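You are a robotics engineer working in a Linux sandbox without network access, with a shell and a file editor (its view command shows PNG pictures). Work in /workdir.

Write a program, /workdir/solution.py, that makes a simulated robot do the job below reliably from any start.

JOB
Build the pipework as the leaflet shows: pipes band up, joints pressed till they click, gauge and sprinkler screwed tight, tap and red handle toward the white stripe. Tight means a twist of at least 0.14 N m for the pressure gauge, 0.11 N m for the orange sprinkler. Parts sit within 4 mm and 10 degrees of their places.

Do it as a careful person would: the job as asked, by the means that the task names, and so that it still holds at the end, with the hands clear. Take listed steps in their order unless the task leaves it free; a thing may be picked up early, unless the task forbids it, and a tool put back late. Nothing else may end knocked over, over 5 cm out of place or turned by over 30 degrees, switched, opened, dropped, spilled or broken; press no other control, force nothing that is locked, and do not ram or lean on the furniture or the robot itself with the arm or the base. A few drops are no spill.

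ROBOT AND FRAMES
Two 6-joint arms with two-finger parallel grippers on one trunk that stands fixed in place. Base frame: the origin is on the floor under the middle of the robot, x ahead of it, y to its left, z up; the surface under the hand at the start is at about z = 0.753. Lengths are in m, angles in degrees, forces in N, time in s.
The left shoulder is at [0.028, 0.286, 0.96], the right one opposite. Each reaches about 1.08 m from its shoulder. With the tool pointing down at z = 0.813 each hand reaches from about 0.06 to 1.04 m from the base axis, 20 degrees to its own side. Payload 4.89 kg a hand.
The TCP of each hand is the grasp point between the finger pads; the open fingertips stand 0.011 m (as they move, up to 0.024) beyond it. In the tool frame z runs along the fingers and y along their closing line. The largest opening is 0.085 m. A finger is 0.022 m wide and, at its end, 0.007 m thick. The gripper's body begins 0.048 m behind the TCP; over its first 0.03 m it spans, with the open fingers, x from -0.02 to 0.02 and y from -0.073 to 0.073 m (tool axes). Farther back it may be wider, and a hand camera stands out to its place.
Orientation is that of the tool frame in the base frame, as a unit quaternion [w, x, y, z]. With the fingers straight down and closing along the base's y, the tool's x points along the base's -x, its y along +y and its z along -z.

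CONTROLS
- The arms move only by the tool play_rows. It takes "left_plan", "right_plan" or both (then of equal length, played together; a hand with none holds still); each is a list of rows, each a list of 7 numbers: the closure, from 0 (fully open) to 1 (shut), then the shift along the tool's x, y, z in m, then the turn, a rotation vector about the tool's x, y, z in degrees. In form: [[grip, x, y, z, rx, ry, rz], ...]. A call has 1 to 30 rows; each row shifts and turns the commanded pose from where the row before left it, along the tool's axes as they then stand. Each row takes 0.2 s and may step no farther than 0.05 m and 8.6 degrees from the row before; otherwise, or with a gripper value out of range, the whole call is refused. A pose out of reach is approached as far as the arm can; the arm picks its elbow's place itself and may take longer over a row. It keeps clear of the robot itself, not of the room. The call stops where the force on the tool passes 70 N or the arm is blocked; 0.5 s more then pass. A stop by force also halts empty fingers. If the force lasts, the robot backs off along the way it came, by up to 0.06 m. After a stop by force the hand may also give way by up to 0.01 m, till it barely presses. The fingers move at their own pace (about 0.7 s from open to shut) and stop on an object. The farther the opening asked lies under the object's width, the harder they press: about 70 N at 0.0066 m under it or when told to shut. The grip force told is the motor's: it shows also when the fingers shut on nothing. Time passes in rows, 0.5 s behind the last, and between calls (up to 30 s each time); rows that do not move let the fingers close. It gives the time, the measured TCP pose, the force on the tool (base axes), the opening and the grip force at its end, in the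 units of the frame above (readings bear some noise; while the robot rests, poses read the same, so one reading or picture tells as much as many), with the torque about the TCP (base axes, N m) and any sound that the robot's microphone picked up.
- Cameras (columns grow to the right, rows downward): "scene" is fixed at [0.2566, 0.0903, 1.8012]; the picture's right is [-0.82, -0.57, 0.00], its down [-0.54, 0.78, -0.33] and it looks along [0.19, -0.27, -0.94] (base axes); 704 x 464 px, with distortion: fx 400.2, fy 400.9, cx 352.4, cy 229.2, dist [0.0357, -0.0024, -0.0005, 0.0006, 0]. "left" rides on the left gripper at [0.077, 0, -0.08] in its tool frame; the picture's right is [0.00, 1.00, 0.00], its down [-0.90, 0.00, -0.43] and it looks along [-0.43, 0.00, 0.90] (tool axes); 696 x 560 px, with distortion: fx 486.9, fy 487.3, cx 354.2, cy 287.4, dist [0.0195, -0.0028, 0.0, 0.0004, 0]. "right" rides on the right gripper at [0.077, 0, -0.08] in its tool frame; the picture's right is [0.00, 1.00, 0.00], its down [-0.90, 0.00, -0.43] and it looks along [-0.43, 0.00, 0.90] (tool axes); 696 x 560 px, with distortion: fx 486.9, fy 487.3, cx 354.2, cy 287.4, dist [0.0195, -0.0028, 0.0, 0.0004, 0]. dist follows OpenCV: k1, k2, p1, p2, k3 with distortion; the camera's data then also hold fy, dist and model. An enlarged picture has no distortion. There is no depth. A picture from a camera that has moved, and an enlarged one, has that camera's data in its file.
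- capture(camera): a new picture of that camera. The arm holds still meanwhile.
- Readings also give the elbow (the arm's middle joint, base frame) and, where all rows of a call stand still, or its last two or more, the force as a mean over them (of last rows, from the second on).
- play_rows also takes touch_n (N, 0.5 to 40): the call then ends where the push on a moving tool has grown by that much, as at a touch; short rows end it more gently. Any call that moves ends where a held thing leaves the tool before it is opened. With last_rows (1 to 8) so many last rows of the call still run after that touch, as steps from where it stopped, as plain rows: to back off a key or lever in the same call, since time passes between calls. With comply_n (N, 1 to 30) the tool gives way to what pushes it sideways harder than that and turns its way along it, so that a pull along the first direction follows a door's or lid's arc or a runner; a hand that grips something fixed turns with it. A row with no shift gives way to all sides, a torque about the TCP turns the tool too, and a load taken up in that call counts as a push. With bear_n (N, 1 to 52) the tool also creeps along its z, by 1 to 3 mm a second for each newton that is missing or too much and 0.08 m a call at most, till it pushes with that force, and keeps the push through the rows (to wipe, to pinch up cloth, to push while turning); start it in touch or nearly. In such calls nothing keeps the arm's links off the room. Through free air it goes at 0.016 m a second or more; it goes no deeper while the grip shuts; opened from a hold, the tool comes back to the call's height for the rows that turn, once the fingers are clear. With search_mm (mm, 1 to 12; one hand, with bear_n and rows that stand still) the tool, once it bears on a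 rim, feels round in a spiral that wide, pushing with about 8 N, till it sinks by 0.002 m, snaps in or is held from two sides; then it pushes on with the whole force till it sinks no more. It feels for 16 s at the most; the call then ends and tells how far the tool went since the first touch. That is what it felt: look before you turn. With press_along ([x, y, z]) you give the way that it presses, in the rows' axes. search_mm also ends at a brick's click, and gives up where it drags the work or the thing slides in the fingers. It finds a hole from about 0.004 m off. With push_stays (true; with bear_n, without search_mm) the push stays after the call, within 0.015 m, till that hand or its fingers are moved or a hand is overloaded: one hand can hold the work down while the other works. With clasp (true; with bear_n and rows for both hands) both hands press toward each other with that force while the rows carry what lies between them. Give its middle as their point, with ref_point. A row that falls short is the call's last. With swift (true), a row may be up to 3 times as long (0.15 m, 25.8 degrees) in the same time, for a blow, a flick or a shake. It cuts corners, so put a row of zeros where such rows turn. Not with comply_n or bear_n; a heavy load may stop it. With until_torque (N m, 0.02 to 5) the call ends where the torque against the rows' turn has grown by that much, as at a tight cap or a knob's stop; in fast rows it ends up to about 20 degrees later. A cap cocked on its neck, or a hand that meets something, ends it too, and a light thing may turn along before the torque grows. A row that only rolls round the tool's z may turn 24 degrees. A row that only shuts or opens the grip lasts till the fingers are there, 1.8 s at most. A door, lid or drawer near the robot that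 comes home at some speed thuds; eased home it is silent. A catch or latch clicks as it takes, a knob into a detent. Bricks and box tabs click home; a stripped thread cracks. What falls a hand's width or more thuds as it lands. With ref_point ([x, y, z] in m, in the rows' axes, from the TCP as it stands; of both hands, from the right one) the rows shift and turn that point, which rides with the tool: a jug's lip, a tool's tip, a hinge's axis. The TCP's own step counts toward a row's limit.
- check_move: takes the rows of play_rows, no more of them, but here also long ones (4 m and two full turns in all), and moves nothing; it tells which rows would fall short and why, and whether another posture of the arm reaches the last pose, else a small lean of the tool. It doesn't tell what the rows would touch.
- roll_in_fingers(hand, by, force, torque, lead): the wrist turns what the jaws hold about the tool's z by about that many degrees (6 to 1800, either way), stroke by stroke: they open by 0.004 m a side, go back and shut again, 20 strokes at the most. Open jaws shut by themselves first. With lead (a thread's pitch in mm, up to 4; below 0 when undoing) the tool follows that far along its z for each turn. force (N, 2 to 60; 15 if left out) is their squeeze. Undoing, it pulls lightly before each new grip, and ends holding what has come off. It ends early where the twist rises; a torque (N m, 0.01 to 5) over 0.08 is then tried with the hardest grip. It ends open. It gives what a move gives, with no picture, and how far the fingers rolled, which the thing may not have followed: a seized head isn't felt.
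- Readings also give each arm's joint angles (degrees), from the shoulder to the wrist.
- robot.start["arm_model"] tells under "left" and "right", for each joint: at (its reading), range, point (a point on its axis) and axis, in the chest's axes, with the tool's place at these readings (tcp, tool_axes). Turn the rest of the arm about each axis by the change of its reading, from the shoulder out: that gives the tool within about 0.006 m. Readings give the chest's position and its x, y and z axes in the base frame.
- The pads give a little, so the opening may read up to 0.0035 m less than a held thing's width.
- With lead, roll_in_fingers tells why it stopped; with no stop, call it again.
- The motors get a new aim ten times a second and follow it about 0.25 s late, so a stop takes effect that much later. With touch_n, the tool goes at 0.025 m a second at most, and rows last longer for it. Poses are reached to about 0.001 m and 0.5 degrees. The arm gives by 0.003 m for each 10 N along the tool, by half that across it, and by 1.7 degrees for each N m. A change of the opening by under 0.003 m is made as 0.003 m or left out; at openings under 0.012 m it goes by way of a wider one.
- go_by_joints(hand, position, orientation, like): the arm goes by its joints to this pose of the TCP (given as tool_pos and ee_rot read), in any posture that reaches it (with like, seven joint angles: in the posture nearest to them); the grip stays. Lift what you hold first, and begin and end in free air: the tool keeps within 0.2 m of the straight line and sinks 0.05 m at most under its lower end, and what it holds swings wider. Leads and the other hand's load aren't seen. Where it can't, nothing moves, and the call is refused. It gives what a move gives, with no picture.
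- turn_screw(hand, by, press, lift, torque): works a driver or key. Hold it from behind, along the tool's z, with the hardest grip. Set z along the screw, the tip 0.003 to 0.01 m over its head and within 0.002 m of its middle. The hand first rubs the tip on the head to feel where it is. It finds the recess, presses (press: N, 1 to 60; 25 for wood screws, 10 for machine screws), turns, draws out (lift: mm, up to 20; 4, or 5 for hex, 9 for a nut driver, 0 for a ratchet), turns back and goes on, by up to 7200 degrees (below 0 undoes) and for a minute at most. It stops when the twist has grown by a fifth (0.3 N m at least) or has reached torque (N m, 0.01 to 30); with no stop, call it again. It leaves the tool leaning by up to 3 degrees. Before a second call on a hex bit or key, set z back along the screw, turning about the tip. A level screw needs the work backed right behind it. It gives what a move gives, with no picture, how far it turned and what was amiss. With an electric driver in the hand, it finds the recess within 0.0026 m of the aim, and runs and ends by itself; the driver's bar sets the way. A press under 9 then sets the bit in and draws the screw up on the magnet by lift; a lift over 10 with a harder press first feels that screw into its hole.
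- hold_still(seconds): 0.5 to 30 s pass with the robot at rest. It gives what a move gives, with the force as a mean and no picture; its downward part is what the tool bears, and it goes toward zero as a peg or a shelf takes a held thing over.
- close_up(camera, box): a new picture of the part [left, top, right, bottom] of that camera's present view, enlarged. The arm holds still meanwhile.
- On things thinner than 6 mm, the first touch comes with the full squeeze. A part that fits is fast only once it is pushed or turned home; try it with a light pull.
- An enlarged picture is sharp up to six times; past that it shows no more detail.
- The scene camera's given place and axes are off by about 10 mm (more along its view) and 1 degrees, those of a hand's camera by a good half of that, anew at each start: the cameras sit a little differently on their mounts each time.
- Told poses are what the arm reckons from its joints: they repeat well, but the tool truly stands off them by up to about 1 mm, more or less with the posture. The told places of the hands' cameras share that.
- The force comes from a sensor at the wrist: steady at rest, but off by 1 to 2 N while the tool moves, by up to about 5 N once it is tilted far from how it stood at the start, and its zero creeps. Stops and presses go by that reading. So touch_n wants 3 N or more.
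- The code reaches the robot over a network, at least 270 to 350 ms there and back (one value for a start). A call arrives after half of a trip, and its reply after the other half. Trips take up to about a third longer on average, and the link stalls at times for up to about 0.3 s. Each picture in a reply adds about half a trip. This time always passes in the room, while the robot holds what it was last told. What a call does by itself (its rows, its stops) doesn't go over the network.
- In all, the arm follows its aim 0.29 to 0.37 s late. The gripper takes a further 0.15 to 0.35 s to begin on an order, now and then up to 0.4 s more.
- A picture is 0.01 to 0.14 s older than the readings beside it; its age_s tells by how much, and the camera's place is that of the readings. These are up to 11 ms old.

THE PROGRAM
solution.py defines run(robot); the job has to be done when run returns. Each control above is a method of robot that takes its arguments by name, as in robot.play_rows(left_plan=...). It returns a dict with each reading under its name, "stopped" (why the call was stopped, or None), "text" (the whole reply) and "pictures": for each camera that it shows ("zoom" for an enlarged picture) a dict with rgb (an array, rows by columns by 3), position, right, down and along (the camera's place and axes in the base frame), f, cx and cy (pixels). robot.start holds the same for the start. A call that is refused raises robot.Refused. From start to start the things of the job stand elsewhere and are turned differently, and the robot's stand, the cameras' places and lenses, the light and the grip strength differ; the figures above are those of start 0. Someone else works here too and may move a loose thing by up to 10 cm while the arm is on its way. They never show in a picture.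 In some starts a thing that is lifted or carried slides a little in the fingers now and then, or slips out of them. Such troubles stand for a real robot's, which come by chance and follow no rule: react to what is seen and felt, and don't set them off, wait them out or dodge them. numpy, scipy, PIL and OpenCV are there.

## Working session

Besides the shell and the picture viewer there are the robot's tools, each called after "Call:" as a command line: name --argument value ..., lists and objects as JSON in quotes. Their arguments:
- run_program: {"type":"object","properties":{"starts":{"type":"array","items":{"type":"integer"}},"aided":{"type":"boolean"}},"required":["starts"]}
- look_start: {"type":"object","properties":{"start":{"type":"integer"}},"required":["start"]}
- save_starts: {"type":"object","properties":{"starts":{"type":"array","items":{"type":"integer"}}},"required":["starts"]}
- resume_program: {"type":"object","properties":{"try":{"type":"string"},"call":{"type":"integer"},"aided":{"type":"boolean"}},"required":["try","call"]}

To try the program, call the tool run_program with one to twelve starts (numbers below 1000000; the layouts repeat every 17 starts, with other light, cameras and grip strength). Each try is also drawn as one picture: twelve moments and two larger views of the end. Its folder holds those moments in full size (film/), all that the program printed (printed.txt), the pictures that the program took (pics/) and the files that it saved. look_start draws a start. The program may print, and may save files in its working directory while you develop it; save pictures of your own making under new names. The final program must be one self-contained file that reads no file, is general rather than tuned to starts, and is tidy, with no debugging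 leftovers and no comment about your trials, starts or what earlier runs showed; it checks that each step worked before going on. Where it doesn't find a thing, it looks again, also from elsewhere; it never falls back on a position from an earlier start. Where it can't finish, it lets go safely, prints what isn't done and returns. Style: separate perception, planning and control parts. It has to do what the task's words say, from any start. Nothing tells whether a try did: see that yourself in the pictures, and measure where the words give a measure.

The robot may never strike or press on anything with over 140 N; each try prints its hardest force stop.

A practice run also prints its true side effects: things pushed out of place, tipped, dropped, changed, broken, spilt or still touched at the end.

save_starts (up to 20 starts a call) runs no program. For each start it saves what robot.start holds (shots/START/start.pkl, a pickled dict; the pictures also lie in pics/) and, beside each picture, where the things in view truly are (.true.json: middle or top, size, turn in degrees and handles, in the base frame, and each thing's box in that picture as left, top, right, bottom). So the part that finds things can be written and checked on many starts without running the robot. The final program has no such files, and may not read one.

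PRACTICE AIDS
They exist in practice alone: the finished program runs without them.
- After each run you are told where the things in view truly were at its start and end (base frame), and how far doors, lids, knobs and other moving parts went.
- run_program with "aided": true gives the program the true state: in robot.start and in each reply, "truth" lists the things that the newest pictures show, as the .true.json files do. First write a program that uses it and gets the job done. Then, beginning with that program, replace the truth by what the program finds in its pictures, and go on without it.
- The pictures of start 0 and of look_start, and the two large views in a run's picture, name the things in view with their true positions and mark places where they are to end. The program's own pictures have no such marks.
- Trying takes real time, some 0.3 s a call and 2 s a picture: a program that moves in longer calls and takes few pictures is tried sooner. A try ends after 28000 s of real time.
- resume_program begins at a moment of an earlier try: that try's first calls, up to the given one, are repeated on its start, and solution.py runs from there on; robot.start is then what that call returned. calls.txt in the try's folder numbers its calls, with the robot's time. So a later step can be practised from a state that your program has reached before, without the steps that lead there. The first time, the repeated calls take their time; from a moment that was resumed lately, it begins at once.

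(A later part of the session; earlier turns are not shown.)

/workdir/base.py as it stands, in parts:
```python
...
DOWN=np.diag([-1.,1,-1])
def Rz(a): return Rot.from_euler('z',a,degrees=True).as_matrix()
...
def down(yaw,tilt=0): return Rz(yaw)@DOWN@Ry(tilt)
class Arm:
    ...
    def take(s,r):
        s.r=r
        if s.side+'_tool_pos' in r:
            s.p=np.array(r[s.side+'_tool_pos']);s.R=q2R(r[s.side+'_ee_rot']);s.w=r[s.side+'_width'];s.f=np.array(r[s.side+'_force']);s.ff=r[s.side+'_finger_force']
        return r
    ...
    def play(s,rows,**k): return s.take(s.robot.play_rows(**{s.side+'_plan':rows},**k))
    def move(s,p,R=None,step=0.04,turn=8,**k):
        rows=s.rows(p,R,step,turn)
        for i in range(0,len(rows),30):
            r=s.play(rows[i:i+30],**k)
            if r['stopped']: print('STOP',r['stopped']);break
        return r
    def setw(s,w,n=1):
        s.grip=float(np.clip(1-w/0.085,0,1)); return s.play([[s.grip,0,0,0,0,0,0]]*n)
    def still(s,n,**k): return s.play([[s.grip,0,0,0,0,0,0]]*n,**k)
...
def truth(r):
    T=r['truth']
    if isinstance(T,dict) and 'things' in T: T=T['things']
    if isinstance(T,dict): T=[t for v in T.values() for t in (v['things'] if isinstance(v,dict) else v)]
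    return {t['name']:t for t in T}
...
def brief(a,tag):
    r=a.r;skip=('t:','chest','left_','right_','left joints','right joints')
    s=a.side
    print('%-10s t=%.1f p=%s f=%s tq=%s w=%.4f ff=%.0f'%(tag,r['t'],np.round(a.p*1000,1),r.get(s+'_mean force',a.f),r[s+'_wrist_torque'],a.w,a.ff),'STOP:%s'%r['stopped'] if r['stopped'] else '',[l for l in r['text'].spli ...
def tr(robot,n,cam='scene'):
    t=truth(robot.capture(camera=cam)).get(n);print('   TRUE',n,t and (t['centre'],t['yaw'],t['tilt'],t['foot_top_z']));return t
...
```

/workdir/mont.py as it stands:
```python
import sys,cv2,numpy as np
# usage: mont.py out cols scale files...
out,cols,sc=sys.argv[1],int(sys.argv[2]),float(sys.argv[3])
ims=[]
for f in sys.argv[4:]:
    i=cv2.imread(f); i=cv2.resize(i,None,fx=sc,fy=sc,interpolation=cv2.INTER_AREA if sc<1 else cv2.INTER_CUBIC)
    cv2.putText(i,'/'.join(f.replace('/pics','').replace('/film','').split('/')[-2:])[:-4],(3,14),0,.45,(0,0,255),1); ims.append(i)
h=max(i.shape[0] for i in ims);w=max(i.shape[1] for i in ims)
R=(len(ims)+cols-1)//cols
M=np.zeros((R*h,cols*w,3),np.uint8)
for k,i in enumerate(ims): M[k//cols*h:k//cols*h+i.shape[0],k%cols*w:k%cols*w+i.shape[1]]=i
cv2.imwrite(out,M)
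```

Call:
resume_program --try "007_start2" --call 66 --aided true

```text
start 2: the program ran to its end; ended at 271 s after 74 calls; force stops 0; side effects: pv gauge is still touched; picture: runs/008_start2/film.png
truly, at the start (base frame, m): pipe header middle [0.482, 0.054, 0.787], turned 78.0 degrees; red-banded pipe middle [0.455, 0.28, 0.807], turned -65.0 degrees; white stop valve middle [0.611, -0.171, 0.8], turned -82.0 degrees; yellow-banded pipe middle [0.394, 0.407, 0.797], turned -65.0 degrees; elbow tap middle [0.6, -0.308, 0.821], turned -82.0 degrees; blue-banded pipe middle [0.545, 0.323, 0.802], turned -65.0 degrees; threaded socket middle [0.63, -0.239, 0.786], turned -82.0 degrees; pressure gauge middle [0.541, -0.18, 0.787], turned -82.0 degrees; green-banded pipe middle [0.485, 0.45, 0.822], turned -65.0 degrees; white reducer middle [0.496, -0.244, 0.78], turned 165.0 degrees; thin riser pipe middle [0.515, 0.386, 0.804], turned -65.0 degrees; orange sprinkler middle [0.501, -0.349, 0.785], turned 157.0 degrees; black-banded pipe middle [0.424, 0.343, 0.814], turned -65.0 degrees; pipe end cap middle [0.467, -0.19, 0.78], turned -82.0 degrees; pipe board middle [0.47, 0.365, 0.769], turned -65.0 degrees; fittings board middle [0.555, -0.249, 0.781], turned -82.0 degrees
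truly, at the end (base frame, m): pipe header middle [0.482, 0.054, 0.787], turned 78.0 degrees; red-banded pipe middle [0.458, -0.056, 0.841], turned -102.0 degrees; white stop valve middle [0.59, -0.102, 0.773], turned 41.0 degrees; yellow-banded pipe middle [0.394, 0.407, 0.797], turned -65.0 degrees; blue-banded pipe middle [0.474, 0.018, 0.836], turned -102.0 degrees; threaded socket middle [0.474, 0.018, 0.872], turned -13.0 degrees; pressure gauge middle [0.474, 0.018, 0.916], turned -13.0 degrees; green-banded pipe middle [0.49, 0.091, 0.857], turned -100.0 degrees; white reducer middle [0.496, -0.244, 0.781], turned 165.0 degrees; thin riser pipe middle [0.515, 0.386, 0.804], turned -65.0 degrees; black-banded pipe middle [0.506, 0.164, 0.848], turned -102.0 degrees; pipe end cap middle [0.506, 0.164, 0.891], turned -12.0 degrees; fittings board middle [0.555, -0.249, 0.781], turned -82.0 degrees; pipe board middle [0.47, 0.365, 0.769], turned -65.0 degrees; pipework leaflet middle [0.824, 0.103, 0.888], turned -74.0 degrees
9. ] f=[-0.05, 0.23, -0.33] tq=[-0.05, -0.04, 0.0] w=0.0280 ff=84   
unload     t=177.4 p=[516.6 -99.1 929.1] f=[-0.19, 0.16, -0.29] tq=[-0.02, -0.01, 0.0] w=0.0280 ff=84   
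   TRUE white stop valve ([0.59, -0.102, 0.773], 41.0, 79, [0.742, 0.803])
shut       t=193.4 p=[ 629.5 -238.9  807.7] f=[-0.5, -0.02, 0.41] tq=[0.04, -0.09, 0.0] w=0.0308 ff=84   
lift       t=195.1 p=[ 630.3 -239.   826.3] f=[-0.8  0.1 -0.4] tq=[-0.01, -0.11, -0.02] w=0.0308 ff=84   
   TRUE threaded socket ([0.63, -0.239, 0.985], -83.0, 0, [0.966, 1.004])
over       t=204.0 p=[473.8  17.9 916. ] f=[-0.7 -0.2  0.1] tq=[0.02, -0.09, 0.01] w=0.0308 ff=84   
   want [0.474 0.018 0.911]
   TRUE threaded socket ([0.474, 0.018, 0.894], -13.0, 0, [0.875, 0.913])
threaded socket touch t=207.9 p=[473.9  18.2 895.1] f=[-0.9 -0.1  1.3] tq=[-0.04, -0.03, 0.0] w=0.0308 ff=84  [''] 
bear50     t=211.2 p=[473.4  18.3 893.9] f=[-8.33, -6.63, 41.64] tq=[-0.23, 0.34, 0.0] w=0.0308 ff=84  ['heard: snap'] 
unload     t=212.8 p=[473.3  18.1 893.9] f=[-3.22, -0.58, 1.2] tq=[0.02, -0.09, 0.0] w=0.0308 ff=84   
   TRUE threaded socket ([0.474, 0.018, 0.872], -13.0, 0, [0.853, 0.891])
shut       t=225.2 p=[ 466.5 -189.6  795.1] f=[-0.27, -0.05, 0.11] tq=[-0.05, 0.02, -0.01] w=0.0288 ff=84   
lift       t=226.9 p=[ 467.1 -190.   815.4] f=[-0.5  0.1 -0.6] tq=[-0.02, -0.08, -0.03] w=0.0288 ff=84   
   TRUE pipe end cap ([0.466, -0.191, 0.979], -82.0, 0, [0.966, 0.992])
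over       t=235.9 p=[506.  164.  928.6] f=[-0.7 -0.5  0. ] tq=[0.07, -0.11, 0.0] w=0.0288 ff=84   
   want [0.506 0.164 0.924]
   TRUE pipe end cap ([0.506, 0.164, 0.913], -12.0, 0, [0.9, 0.926])
pipe end cap touch t=239.9 p=[505.9 164.7 907.9] f=[-1.1 -0.3  1.2] tq=[0.0, -0.12, 0.01] w=0.0288 ff=84  [''] 
bear50     t=243.3 p=[505.4 164.7 906.3] f=[-7.67, -7.77, 40.78] tq=[-0.24, 0.26, 0.02] w=0.0288 ff=84  ['heard: snap'] 
unload     t=244.9 p=[505.4 164.7 906.3] f=[-1.97, -1.42, 7.1] tq=[0.1, -0.1, -0.02] w=0.0288 ff=84   
   TRUE pipe end cap ([0.506, 0.164, 0.891], -12.0, 0, [0.878, 0.904])
   TRUE threaded socket ([0.474, 0.018, 0.872], -13.0, 0, [0.853, 0.891])
shut       t=259.2 p=[ 541.4 -180.2  807. ] f=[-0.57, 0.24, 0.22] tq=[-0.02, -0.09, 0.0] w=0.0448 ff=81   
   TRUE pressure gauge ([0.541, -0.181, 1.007], -84.0, 0, [0.987, 1.026])
over       t=270.1 p=[473.8  17.9 935.7] f=[-0.3  0.6 -0.9] tq=[-0.08, -0.03, 0.01] w=0.0448 ff=81   
   want [0.474 0.018 0.931]
   TRUE pressure gauge ([0.474, 0.018, 0.916], -13.0, 0, [0.896, 0.935])
```

```bash
cd /workdir; d=$(ls -d runs/* | tail -1); echo $d; grep -v '^\.\.\.' $d/printed.txt | head -24; tail -1 $d/calls.txt; python3 mont.py v/a.jpg 4 0.62 $(ls $d/pics/*right.png | tail -8)
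```

```text
runs/008_start2
shut       t=153.9 p=[ 620.3 -169.6  838.3] f=[-0.26, 0.31, 0.15] tq=[-0.05, -0.01, 0.02] w=0.0280 ff=84   
lift       t=155.6 p=[ 620.2 -169.7  857.8] f=[-0.4  0.2 -1. ] tq=[-0.03, -0.06, -0.01] w=0.0280 ff=84   
   TRUE white stop valve ([0.611, -0.171, 0.999], -83.0, 0, [0.968, 1.031])
over       t=167.9 p=[ 516.4  -99.7 1031.4] f=[ 0.1 -0.2 -0.9] tq=[0.03, 0.0, 0.0] w=0.0280 ff=84  ['right hand out of reach, approached as far as the arm can: row 1 (row 1: joint 6 at its end (1 is at the shoulder); short by 0.021 m and 7.0 degrees)'] 
   want [ 0.457 -0.056  0.95 ]
   TRUE white stop valve ([0.525, -0.096, 0.993], 115.0, 0, [0.962, 1.024])
white stop valve touch t=172.5 p=[ 516.4  -99.7 1000.8] f=[-0.7  0.1 -0.5] tq=[-0.02, -0.11, 0.01] w=0.0280 ff=84  [''] 
bear50     t=175.8 p=[516.6 -99.1 929. ] f=[-0.05, 0.23, -0.33] tq=[-0.05, -0.04, 0.0] w=0.0280 ff=84   
unload     t=177.4 p=[516.6 -99.1 929.1] f=[-0.19, 0.16, -0.29] tq=[-0.02, -0.01, 0.0] w=0.0280 ff=84   
   TRUE white stop valve ([0.59, -0.102, 0.773], 41.0, 79, [0.742, 0.803])
shut       t=193.4 p=[ 629.5 -238.9  807.7] f=[-0.5, -0.02, 0.41] tq=[0.04, -0.09, 0.0] w=0.0308 ff=84   
lift       t=195.1 p=[ 630.3 -239.   826.3] f=[-0.8  0.1 -0.4] tq=[-0.01, -0.11, -0.02] w=0.0308 ff=84   
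   TRUE threaded socket ([0.63, -0.239, 0.985], -83.0, 0, [0.966, 1.004])
over       t=204.0 p=[473.8  17.9 916. ] f=[-0.7 -0.2  0.1] tq=[0.02, -0.09, 0.01] w=0.0308 ff=84   
   want [0.474 0.018 0.911]
   TRUE threaded socket ([0.474, 0.018, 0.894], -13.0, 0, [0.875, 0.913])
threaded socket touch t=207.9 p=[473.9  18.2 895.1] f=[-0.9 -0.1  1.3] tq=[-0.04, -0.03, 0.0] w=0.0308 ff=84  [''] 
bear50     t=211.2 p=[473.4  18.3 893.9] f=[-8.33, -6.63, 41.64] tq=[-0.23, 0.34, 0.0] w=0.0308 ff=84  ['heard: snap'] 
unload     t=212.8 p=[473.3  18.1 893.9] f=[-3.22, -0.58, 1.2] tq=[0.02, -0.09, 0.0] w=0.0308 ff=84   
   TRUE threaded socket ([0.474, 0.018, 0.872], -13.0, 0, [0.853, 0.891])
shut       t=225.2 p=[ 466.5 -189.6  795.1] f=[-0.27, -0.05, 0.11] tq=[-0.05, 0.02, -0.01] w=0.0288 ff=84   
lift       t=226.9 p=[ 467.1 -190.   815.4] f=[-0.5  0.1 -0.6] tq=[-0.02, -0.08, -0.03] w=0.0288 ff=84   
   TRUE pipe end cap ([0.466, -0.191, 0.979], -82.0, 0, [0.966, 0.992])
over       t=235.9 p=[506.  164.  928.6] f=[-0.7 -0.5  0. ] tq=[0.07, -0.11, 0.0] w=0.0288 ff=84   
140 270.4 s capture
```

View /workdir/v/a.jpg

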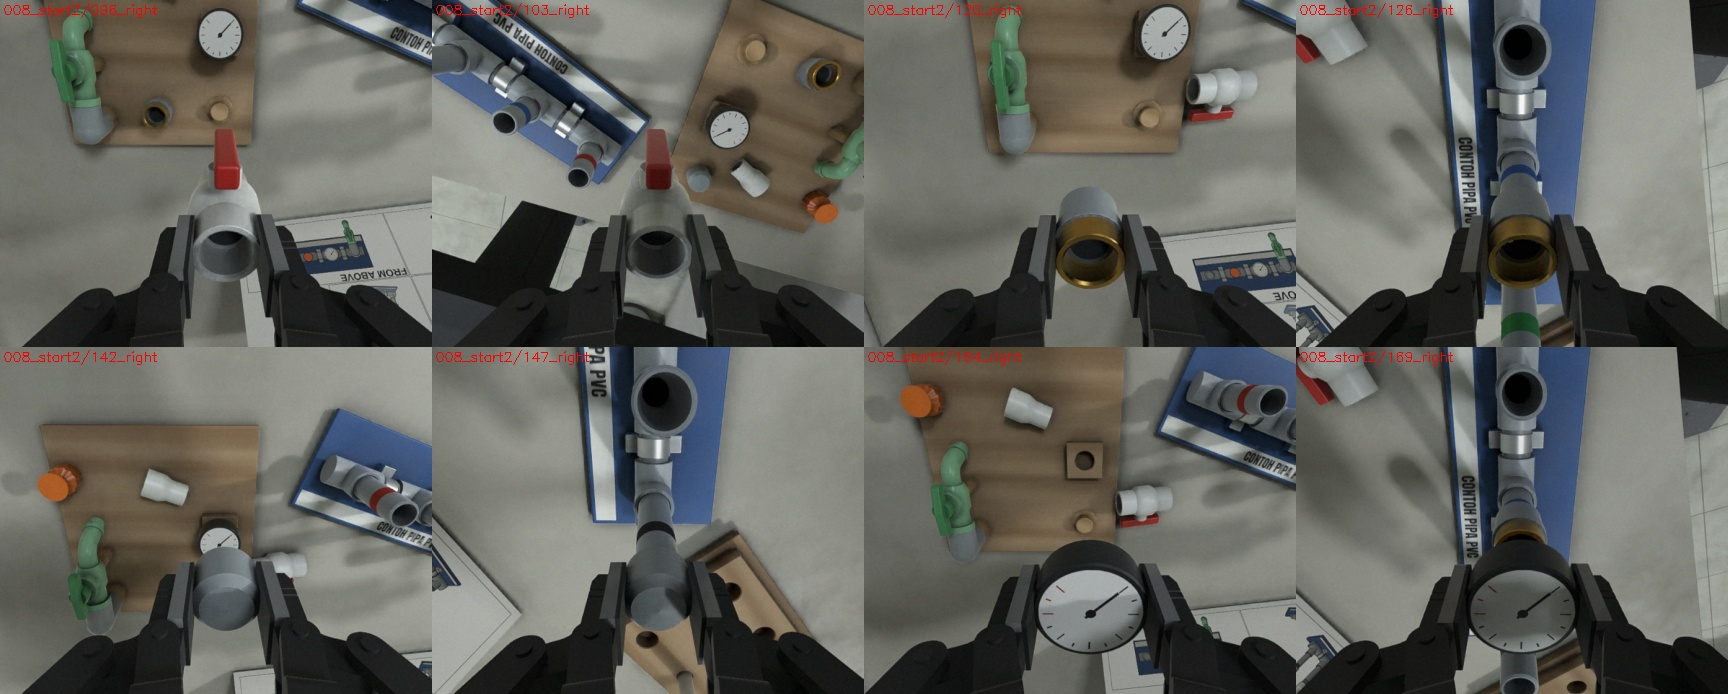

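```bash
cd /workdir; cat base.py > solution.py; cat >> solution.py <<'E'
def run(robot):
    R=Arm.__new__(Arm);R.robot=robot;R.side='right';R.take(robot.hold_still(seconds=0.5));R.grip=1
    n='pressure gauge'
    R.play([[1,0,0,0.001,0,0,0]]*15,touch_n=4);R.r['stopped']=None;R.r['text']='';brief(R,'touch');tr(robot,n)
    R.play([[1,0,0,0,0,0,-10]]*10,bear_n=4);brief(R,'back');tr(robot,n)
    for i in range(4):
        R.play([[1,0,0,0,0,0,10]]*6,bear_n=4,until_torque=0.2);brief(R,'turn')
    tr(robot,n)
    R.still(2);brief(R,'rest')
    R.play([[1,0,0,-0.001,0,0,0]]*4+[[1,0,0,0,0,0,0]]*2);brief(R,'pull')
    R.play([[1,0,0,0.001,0,0,0]]*3+[[1,0,0,0,0,0,0]]*2);brief(R,'relax')
    for i in range(3):
        r=R.take(robot.roll_in_fingers(hand='right',by=720,force=30,torque=0.22,lead=1.8));brief(R,'roll');tr(robot,n)
        if 'torque' in r['text'].replace('wrist_torque',''): break
    tr(robot,'threaded socket');tr(robot,'pipe header')
E
```

```text
(no output)
```

Call:
resume_program --try "008_start2" --call 140 --aided true

```text
start 2: the program ran to its end; ended at 378 s after 19 calls; force stops 0; side effects: none; picture: runs/009_start2/film.png
truly, at the start (base frame, m): pipe header middle [0.482, 0.054, 0.787], turned 78.0 degrees; red-banded pipe middle [0.455, 0.28, 0.807], turned -65.0 degrees; white stop valve middle [0.611, -0.171, 0.8], turned -82.0 degrees; yellow-banded pipe middle [0.394, 0.407, 0.797], turned -65.0 degrees; elbow tap middle [0.6, -0.308, 0.821], turned -82.0 degrees; blue-banded pipe middle [0.545, 0.323, 0.802], turned -65.0 degrees; threaded socket middle [0.63, -0.239, 0.786], turned -82.0 degrees; pressure gauge middle [0.541, -0.18, 0.787], turned -82.0 degrees; green-banded pipe middle [0.485, 0.45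, 0.822], turned -65.0 degrees; white reducer middle [0.496, -0.244, 0.78], turned 165.0 degrees; thin riser pipe middle [0.515, 0.386, 0.804], turned -65.0 degrees; orange sprinkler middle [0.501, -0.349, 0.785], turned 157.0 degrees; black-banded pipe middle [0.424, 0.343, 0.814], turned -65.0 degrees; pipe end cap middle [0.467, -0.19, 0.78], turned -82.0 degrees; pipe board middle [0.47, 0.365, 0.769], turned -65.0 degrees; fittings board middle [0.555, -0.249, 0.781], turned -82.0 degrees
truly, at the end (base frame, m): pipe header middle [0.482, 0.054, 0.787], turned 78.0 degrees; red-banded pipe middle [0.457, -0.055, 0.841], turned -102.0 degrees; white stop valve middle [0.59, -0.102, 0.773], turned 41.0 degrees; yellow-banded pipe middle [0.394, 0.407, 0.797], turned -65.0 degrees; blue-banded pipe middle [0.474, 0.018, 0.836], turned -102.0 degrees; threaded socket middle [0.474, 0.018, 0.872], turned -13.0 degrees; pressure gauge middle [0.474, 0.018, 0.899], turned -10.0 degrees; green-banded pipe middle [0.49, 0.091, 0.857], turned -100.0 degrees; white reducer middle [0.496, -0.244, 0.781], turned 165.0 degrees; thin riser pipe middle [0.515, 0.386, 0.804], turned -65.0 degrees; black-banded pipe middle [0.506, 0.164, 0.848], turned -102.0 degrees; pipe end cap middle [0.506, 0.164, 0.891], turned -12.0 degrees; fittings board middle [0.555, -0.249, 0.781], turned -82.0 degrees; pipe board middle [0.47, 0.365, 0.769], turned -65.0 degrees; pipework leaflet middle [0.824, 0.103, 0.888], turned -74.0 degrees
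touch      t=275.6 p=[473.6  18.4 923.9] f=[-2.6  0.1 -0.5] tq=[-0.1, -0.09, -0.01] w=0.0448 ff=81  [''] 
   TRUE pressure gauge ([0.474, 0.018, 0.904], -13.0, 0, [0.884, 0.924])
back       t=279.0 p=[475.1  18.1 922.5] f=[-0.1  0.1  3. ] tq=[0.04, -0.06, -2.02] w=0.0445 ff=75   
   TRUE pressure gauge ([0.474, 0.018, 0.904], -9.0, 0, [0.884, 0.924])
turn       t=281.7 p=[474.1  17.  922.3] f=[-1.  -4.   3.3] tq=[-0.18, -0.01, 0.02] w=0.0445 ff=75   
turn       t=283.8 p=[472.6  16.8 922.1] f=[-3.  -4.   2.5] tq=[-0.16, -0.02, 0.03] w=0.0445 ff=76   
turn       t=286.1 p=[471.8  18.3 921.8] f=[-4.9  0.3  1.7] tq=[-0.07, 0.09, 0.0] w=0.0445 ff=76   
turn       t=288.3 p=[472.8  19.5 921.4] f=[-3.7  3.   2.6] tq=[-0.06, -0.01, 0.02] w=0.0445 ff=76   
   TRUE pressure gauge ([0.474, 0.017, 0.903], 115.0, 0, [0.883, 0.923])
rest       t=290.1 p=[472.8  19.5 921.4] f=[-4.02, 3.03, 3.02] tq=[-0.09, -0.05, 0.01] w=0.0440 ff=75   
pull       t=292.3 p=[472.9  19.5 921.4] f=[-3.96, 3.76, -5.95] tq=[0.05, -0.08, 0.01] w=0.0440 ff=75   
relax      t=294.2 p=[472.9  19.5 921.4] f=[-5.08, 3.12, 0.88] tq=[-0.01, -0.03, -0.02] w=0.0440 ff=75   
roll       t=348.5 p=[473.5  18.2 919.8] f=[-0.42, 0.51, 0.15] tq=[-0.07, -0.08, -0.02] w=0.0647 ff=0  ['fingers rolled: 720.0', 'strokes: 5'] 
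   TRUE pressure gauge ([0.474, 0.018, 0.899], 116.0, 0, [0.88, 0.919])
roll       t=376.1 p=[473.5  18.3 920. ] f=[-0.73, 0.31, 0.15] tq=[-0.08, -0.1, -0.02] w=0.0652 ff=0 STOP:the twist at the wrist rose to the torque asked for ['fingers rolled: 110.0', 'strokes: 3', 'stopped: the twist at the wrist rose to the torque asked for'] 
   TRUE pressure gauge ([0.474, 0.018, 0.899], -10.0, 0, [0.879, 0.918])
   TRUE threaded socket ([0.474, 0.018, 0.872], -13.0, 0, [0.853, 0.891])
   TRUE pipe header ([0.482, 0.054, 0.787], 78.0, 0, [0.756, 0.819])
```

```bash
cd /workdir; d=$(ls -d runs/* | tail -1); echo $d; head -11 $d/printed.txt; tail -1 $d/calls.txt
```

```text
runs/009_start2
touch      t=275.6 p=[473.6  18.4 923.9] f=[-2.6  0.1 -0.5] tq=[-0.1, -0.09, -0.01] w=0.0448 ff=81  [''] 
   TRUE pressure gauge ([0.474, 0.018, 0.904], -13.0, 0, [0.884, 0.924])
back       t=279.0 p=[475.1  18.1 922.5] f=[-0.1  0.1  3. ] tq=[0.04, -0.06, -2.02] w=0.0445 ff=75   
   TRUE pressure gauge ([0.474, 0.018, 0.904], -9.0, 0, [0.884, 0.924])
turn       t=281.7 p=[474.1  17.  922.3] f=[-1.  -4.   3.3] tq=[-0.18, -0.01, 0.02] w=0.0445 ff=75   
turn       t=283.8 p=[472.6  16.8 922.1] f=[-3.  -4.   2.5] tq=[-0.16, -0.02, 0.03] w=0.0445 ff=76   
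turn       t=286.1 p=[471.8  18.3 921.8] f=[-4.9  0.3  1.7] tq=[-0.07, 0.09, 0.0] w=0.0445 ff=76   
turn       t=288.3 p=[472.8  19.5 921.4] f=[-3.7  3.   2.6] tq=[-0.06, -0.01, 0.02] w=0.0445 ff=76   
   TRUE pressure gauge ([0.474, 0.017, 0.903], 115.0, 0, [0.883, 0.923])
rest       t=290.1 p=[472.8  19.5 921.4] f=[-4.02, 3.03, 3.02] tq=[-0.09, -0.05, 0.01] w=0.0440 ff=75   
pull       t=292.3 p=[472.9  19.5 921.4] f=[-3.96, 3.76, -5.95] tq=[0.05, -0.08, 0.01] w=0.0440 ff=75   
159 377.5 s capture
```

```bash
cd /workdir
cat base.py > solution.py; cat >> solution.py <<'E'
def run(robot):
    R=Arm.__new__(Arm);R.robot=robot;R.side='right';R.take(robot.hold_still(seconds=0.5));R.grip=0.25
    print(R.r['right_joint angles'])
    R.play([[0.25,0,0,0,0,0,-20]]*3)
    R.setw(0);R.still(3);brief(R,'shut')
    out=[]
    for i in range(30):
        r=R.play([[1,0,0,0,0,0,1 if i<8 else 3]]+[[1,0,0,0,0,0,0]]);out.append((r['right_joint angles'][-1],r['right_wrist_torque'][2]))
        if 'heard' in r: print(r['heard']);break
        if abs(out[-1][1])>1.2:break
    print(out)
E
```

```text
(no output)
```

Call:
resume_program --try "009_start2" --call 159 --aided true

```text
start 2: the program ran to its end; ended at 394 s after 11 calls; force stops 0; side effects: pv gauge is still touched; picture: runs/010_start2/film.png
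truly, at the start (base frame, m): pipe header middle [0.482, 0.054, 0.787], turned 78.0 degrees; red-banded pipe middle [0.455, 0.28, 0.807], turned -65.0 degrees; white stop valve middle [0.611, -0.171, 0.8], turned -82.0 degrees; yellow-banded pipe middle [0.394, 0.407, 0.797], turned -65.0 degrees; elbow tap middle [0.6, -0.308, 0.821], turned -82.0 degrees; blue-banded pipe middle [0.545, 0.323, 0.802], turned -65.0 degrees; threaded socket middle [0.63, -0.239, 0.786], turned -82.0 degrees; pressure gauge middle [0.541, -0.18, 0.787], turned -82.0 degrees; green-banded pipe middle [0.485, 0.45, 0.822], turned -65.0 degrees; white reducer middle [0.496, -0.244, 0.78], turned 165.0 degrees; thin riser pipe middle [0.515, 0.386, 0.804], turned -65.0 degrees; orange sprinkler middle [0.501, -0.349, 0.785], turned 157.0 degrees; black-banded pipe middle [0.424, 0.343, 0.814], turned -65.0 degrees; pipe end cap middle [0.467, -0.19, 0.78], turned -82.0 degrees; pipe board middle [0.47, 0.365, 0.769], turned -65.0 degrees; fittings board middle [0.555, -0.249, 0.781], turned -82.0 degrees
truly, at the end (base frame, m): pipe header middle [0.482, 0.054, 0.787], turned 78.0 degrees; red-banded pipe middle [0.457, -0.055, 0.841], turned -102.0 degrees; white stop valve middle [0.59, -0.102, 0.773], turned 41.0 degrees; yellow-banded pipe middle [0.394, 0.407, 0.797], turned -65.0 degrees; blue-banded pipe middle [0.474, 0.018, 0.836], turned -102.0 degrees; threaded socket middle [0.474, 0.018, 0.872], turned -14.0 degrees; pressure gauge middle [0.474, 0.018, 0.899], turned -14.0 degrees; green-banded pipe middle [0.49, 0.091, 0.857], turned -100.0 degrees; white reducer middle [0.496, -0.244, 0.781], turned 165.0 degrees; thin riser pipe middle [0.515, 0.386, 0.804],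 turned -65.0 degrees; black-banded pipe middle [0.506, 0.164, 0.848], turned -102.0 degrees; pipe end cap middle [0.506, 0.164, 0.891], turned -12.0 degrees; fittings board middle [0.555, -0.249, 0.781], turned -82.0 degrees; pipe board middle [0.47, 0.365, 0.769], turned -65.0 degrees; pipework leaflet middle [0.824, 0.103, 0.888], turned -74.0 degrees
[33.8, 20.5, 0.0, 99.4, 119.6, 90.0, -14.6]
shut       t=384.6 p=[473.2  18.2 920.2] f=[-0.63, -0.04, 0.41] tq=[-0.04, -0.05, -0.01] w=0.0448 ff=81   
[(-73.9, 0.24), (-73.1, 0.23), (-72.0, 0.23), (-71.0, 0.24), (-70.6, 0.44), (-70.2, 0.93), (-69.9, 1.28)]
```

```bash
cd /workdir
cat base.py > solution.py; cat >> solution.py <<'E'
import sys,contextlib
def run(robot):
    with open('log.txt','w') as f, contextlib.redirect_stdout(f): run2(robot)
def run2(robot):
    T=truth(robot.start)
    L=Arm(robot,'left');R=Arm(robot,'right')
    def see(cam,tag,held=None):
        U=truth(robot.capture(camera=cam))
        for n,t in U.items():
            if n in T and n!=held and np.linalg.norm(np.subtract(t['centre'],T[n]['centre']))>0.003: print('EVENT moved',tag,n,np.round(np.subtract(t['centre'],T[n]['centre']),3),t['yaw']-T[n]['yaw'],T[n]['tilt'],t['tilt'])
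        T.update(U)
    def held(a,n,tag):
        see(a.side,tag,n);t=T[n];print('held',tag,n,'t',a.r['t'],np.round(a.R.T@(t['centre']-a.p)*1000),t['tilt'],a.w,a.r.get('heard',''))
        return a.w>0.005
    R.move([0.45,-0.45,1.1],DOWN);L.move([0.45,0.45,1.1],DOWN);see('scene','init')
    for a,n,off,gz in [(L,c+'-banded pipe',0,0.026) for c in ('red','blue','green')]+[(R,'white stop valve',.0095,.017),(R,'pipe end cap',0,.022),(R,'pressure gauge',0,.02),(R,'elbow tap',.0485,.06),(L,'thin riser pipe',0,.03)]:
        t=T[n];yaw=t['yaw']+(90 if a is R else 0)
        def P(): t=T[n];return np.r_[t['centre'][:2],t['foot_top_z'][1]-gz+0.024]+Rz(t['yaw'])@[0,off,0]
        a.grip=0.3 if 'gauge' in n else 0.47;g=a.grip
        a.move(P()+[0,0,0.12],down(yaw));see(a.side,'above '+n)
        a.move(P()+[0,0,0.05],down(yaw));see(a.side,'near '+n)
        a.move(P()+[0,0,0.05],down(yaw));p=P()
        a.move(p,down(yaw));see(a.side,'at '+n)
        a.setw(0)
        a.move(p+[0,0,0.18],down(yaw))
        if held(a,n,'lifted'):
            a.move([0.5,0.1 if a is L else -0.1,1.05],down(yaw+60))
            if held(a,n,'carried'):
                a.move(p+[0,0,0.12],down(yaw))
                if held(a,n,'back'):
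                    c=np.array(T[n]['centre']);d=t['centre']-c
                    a.move(a.p+d+[0,0,0.03]);a.play([[1,0,0,0.003,0,0,0]]*14,touch_n=5)
        a.setw(0.085*(1-g));a.move(a.p+[0,0,0.1]);see(a.side,'after '+n,n);print('end',n,np.round(np.subtract(T[n]['centre'],t['centre']),3),T[n]['tilt'])
        if n in('green-banded pipe','elbow tap'): a.move([0.45,0.45 if a is L else -0.45,1.1],DOWN)
E
```

```text
(no output)
```

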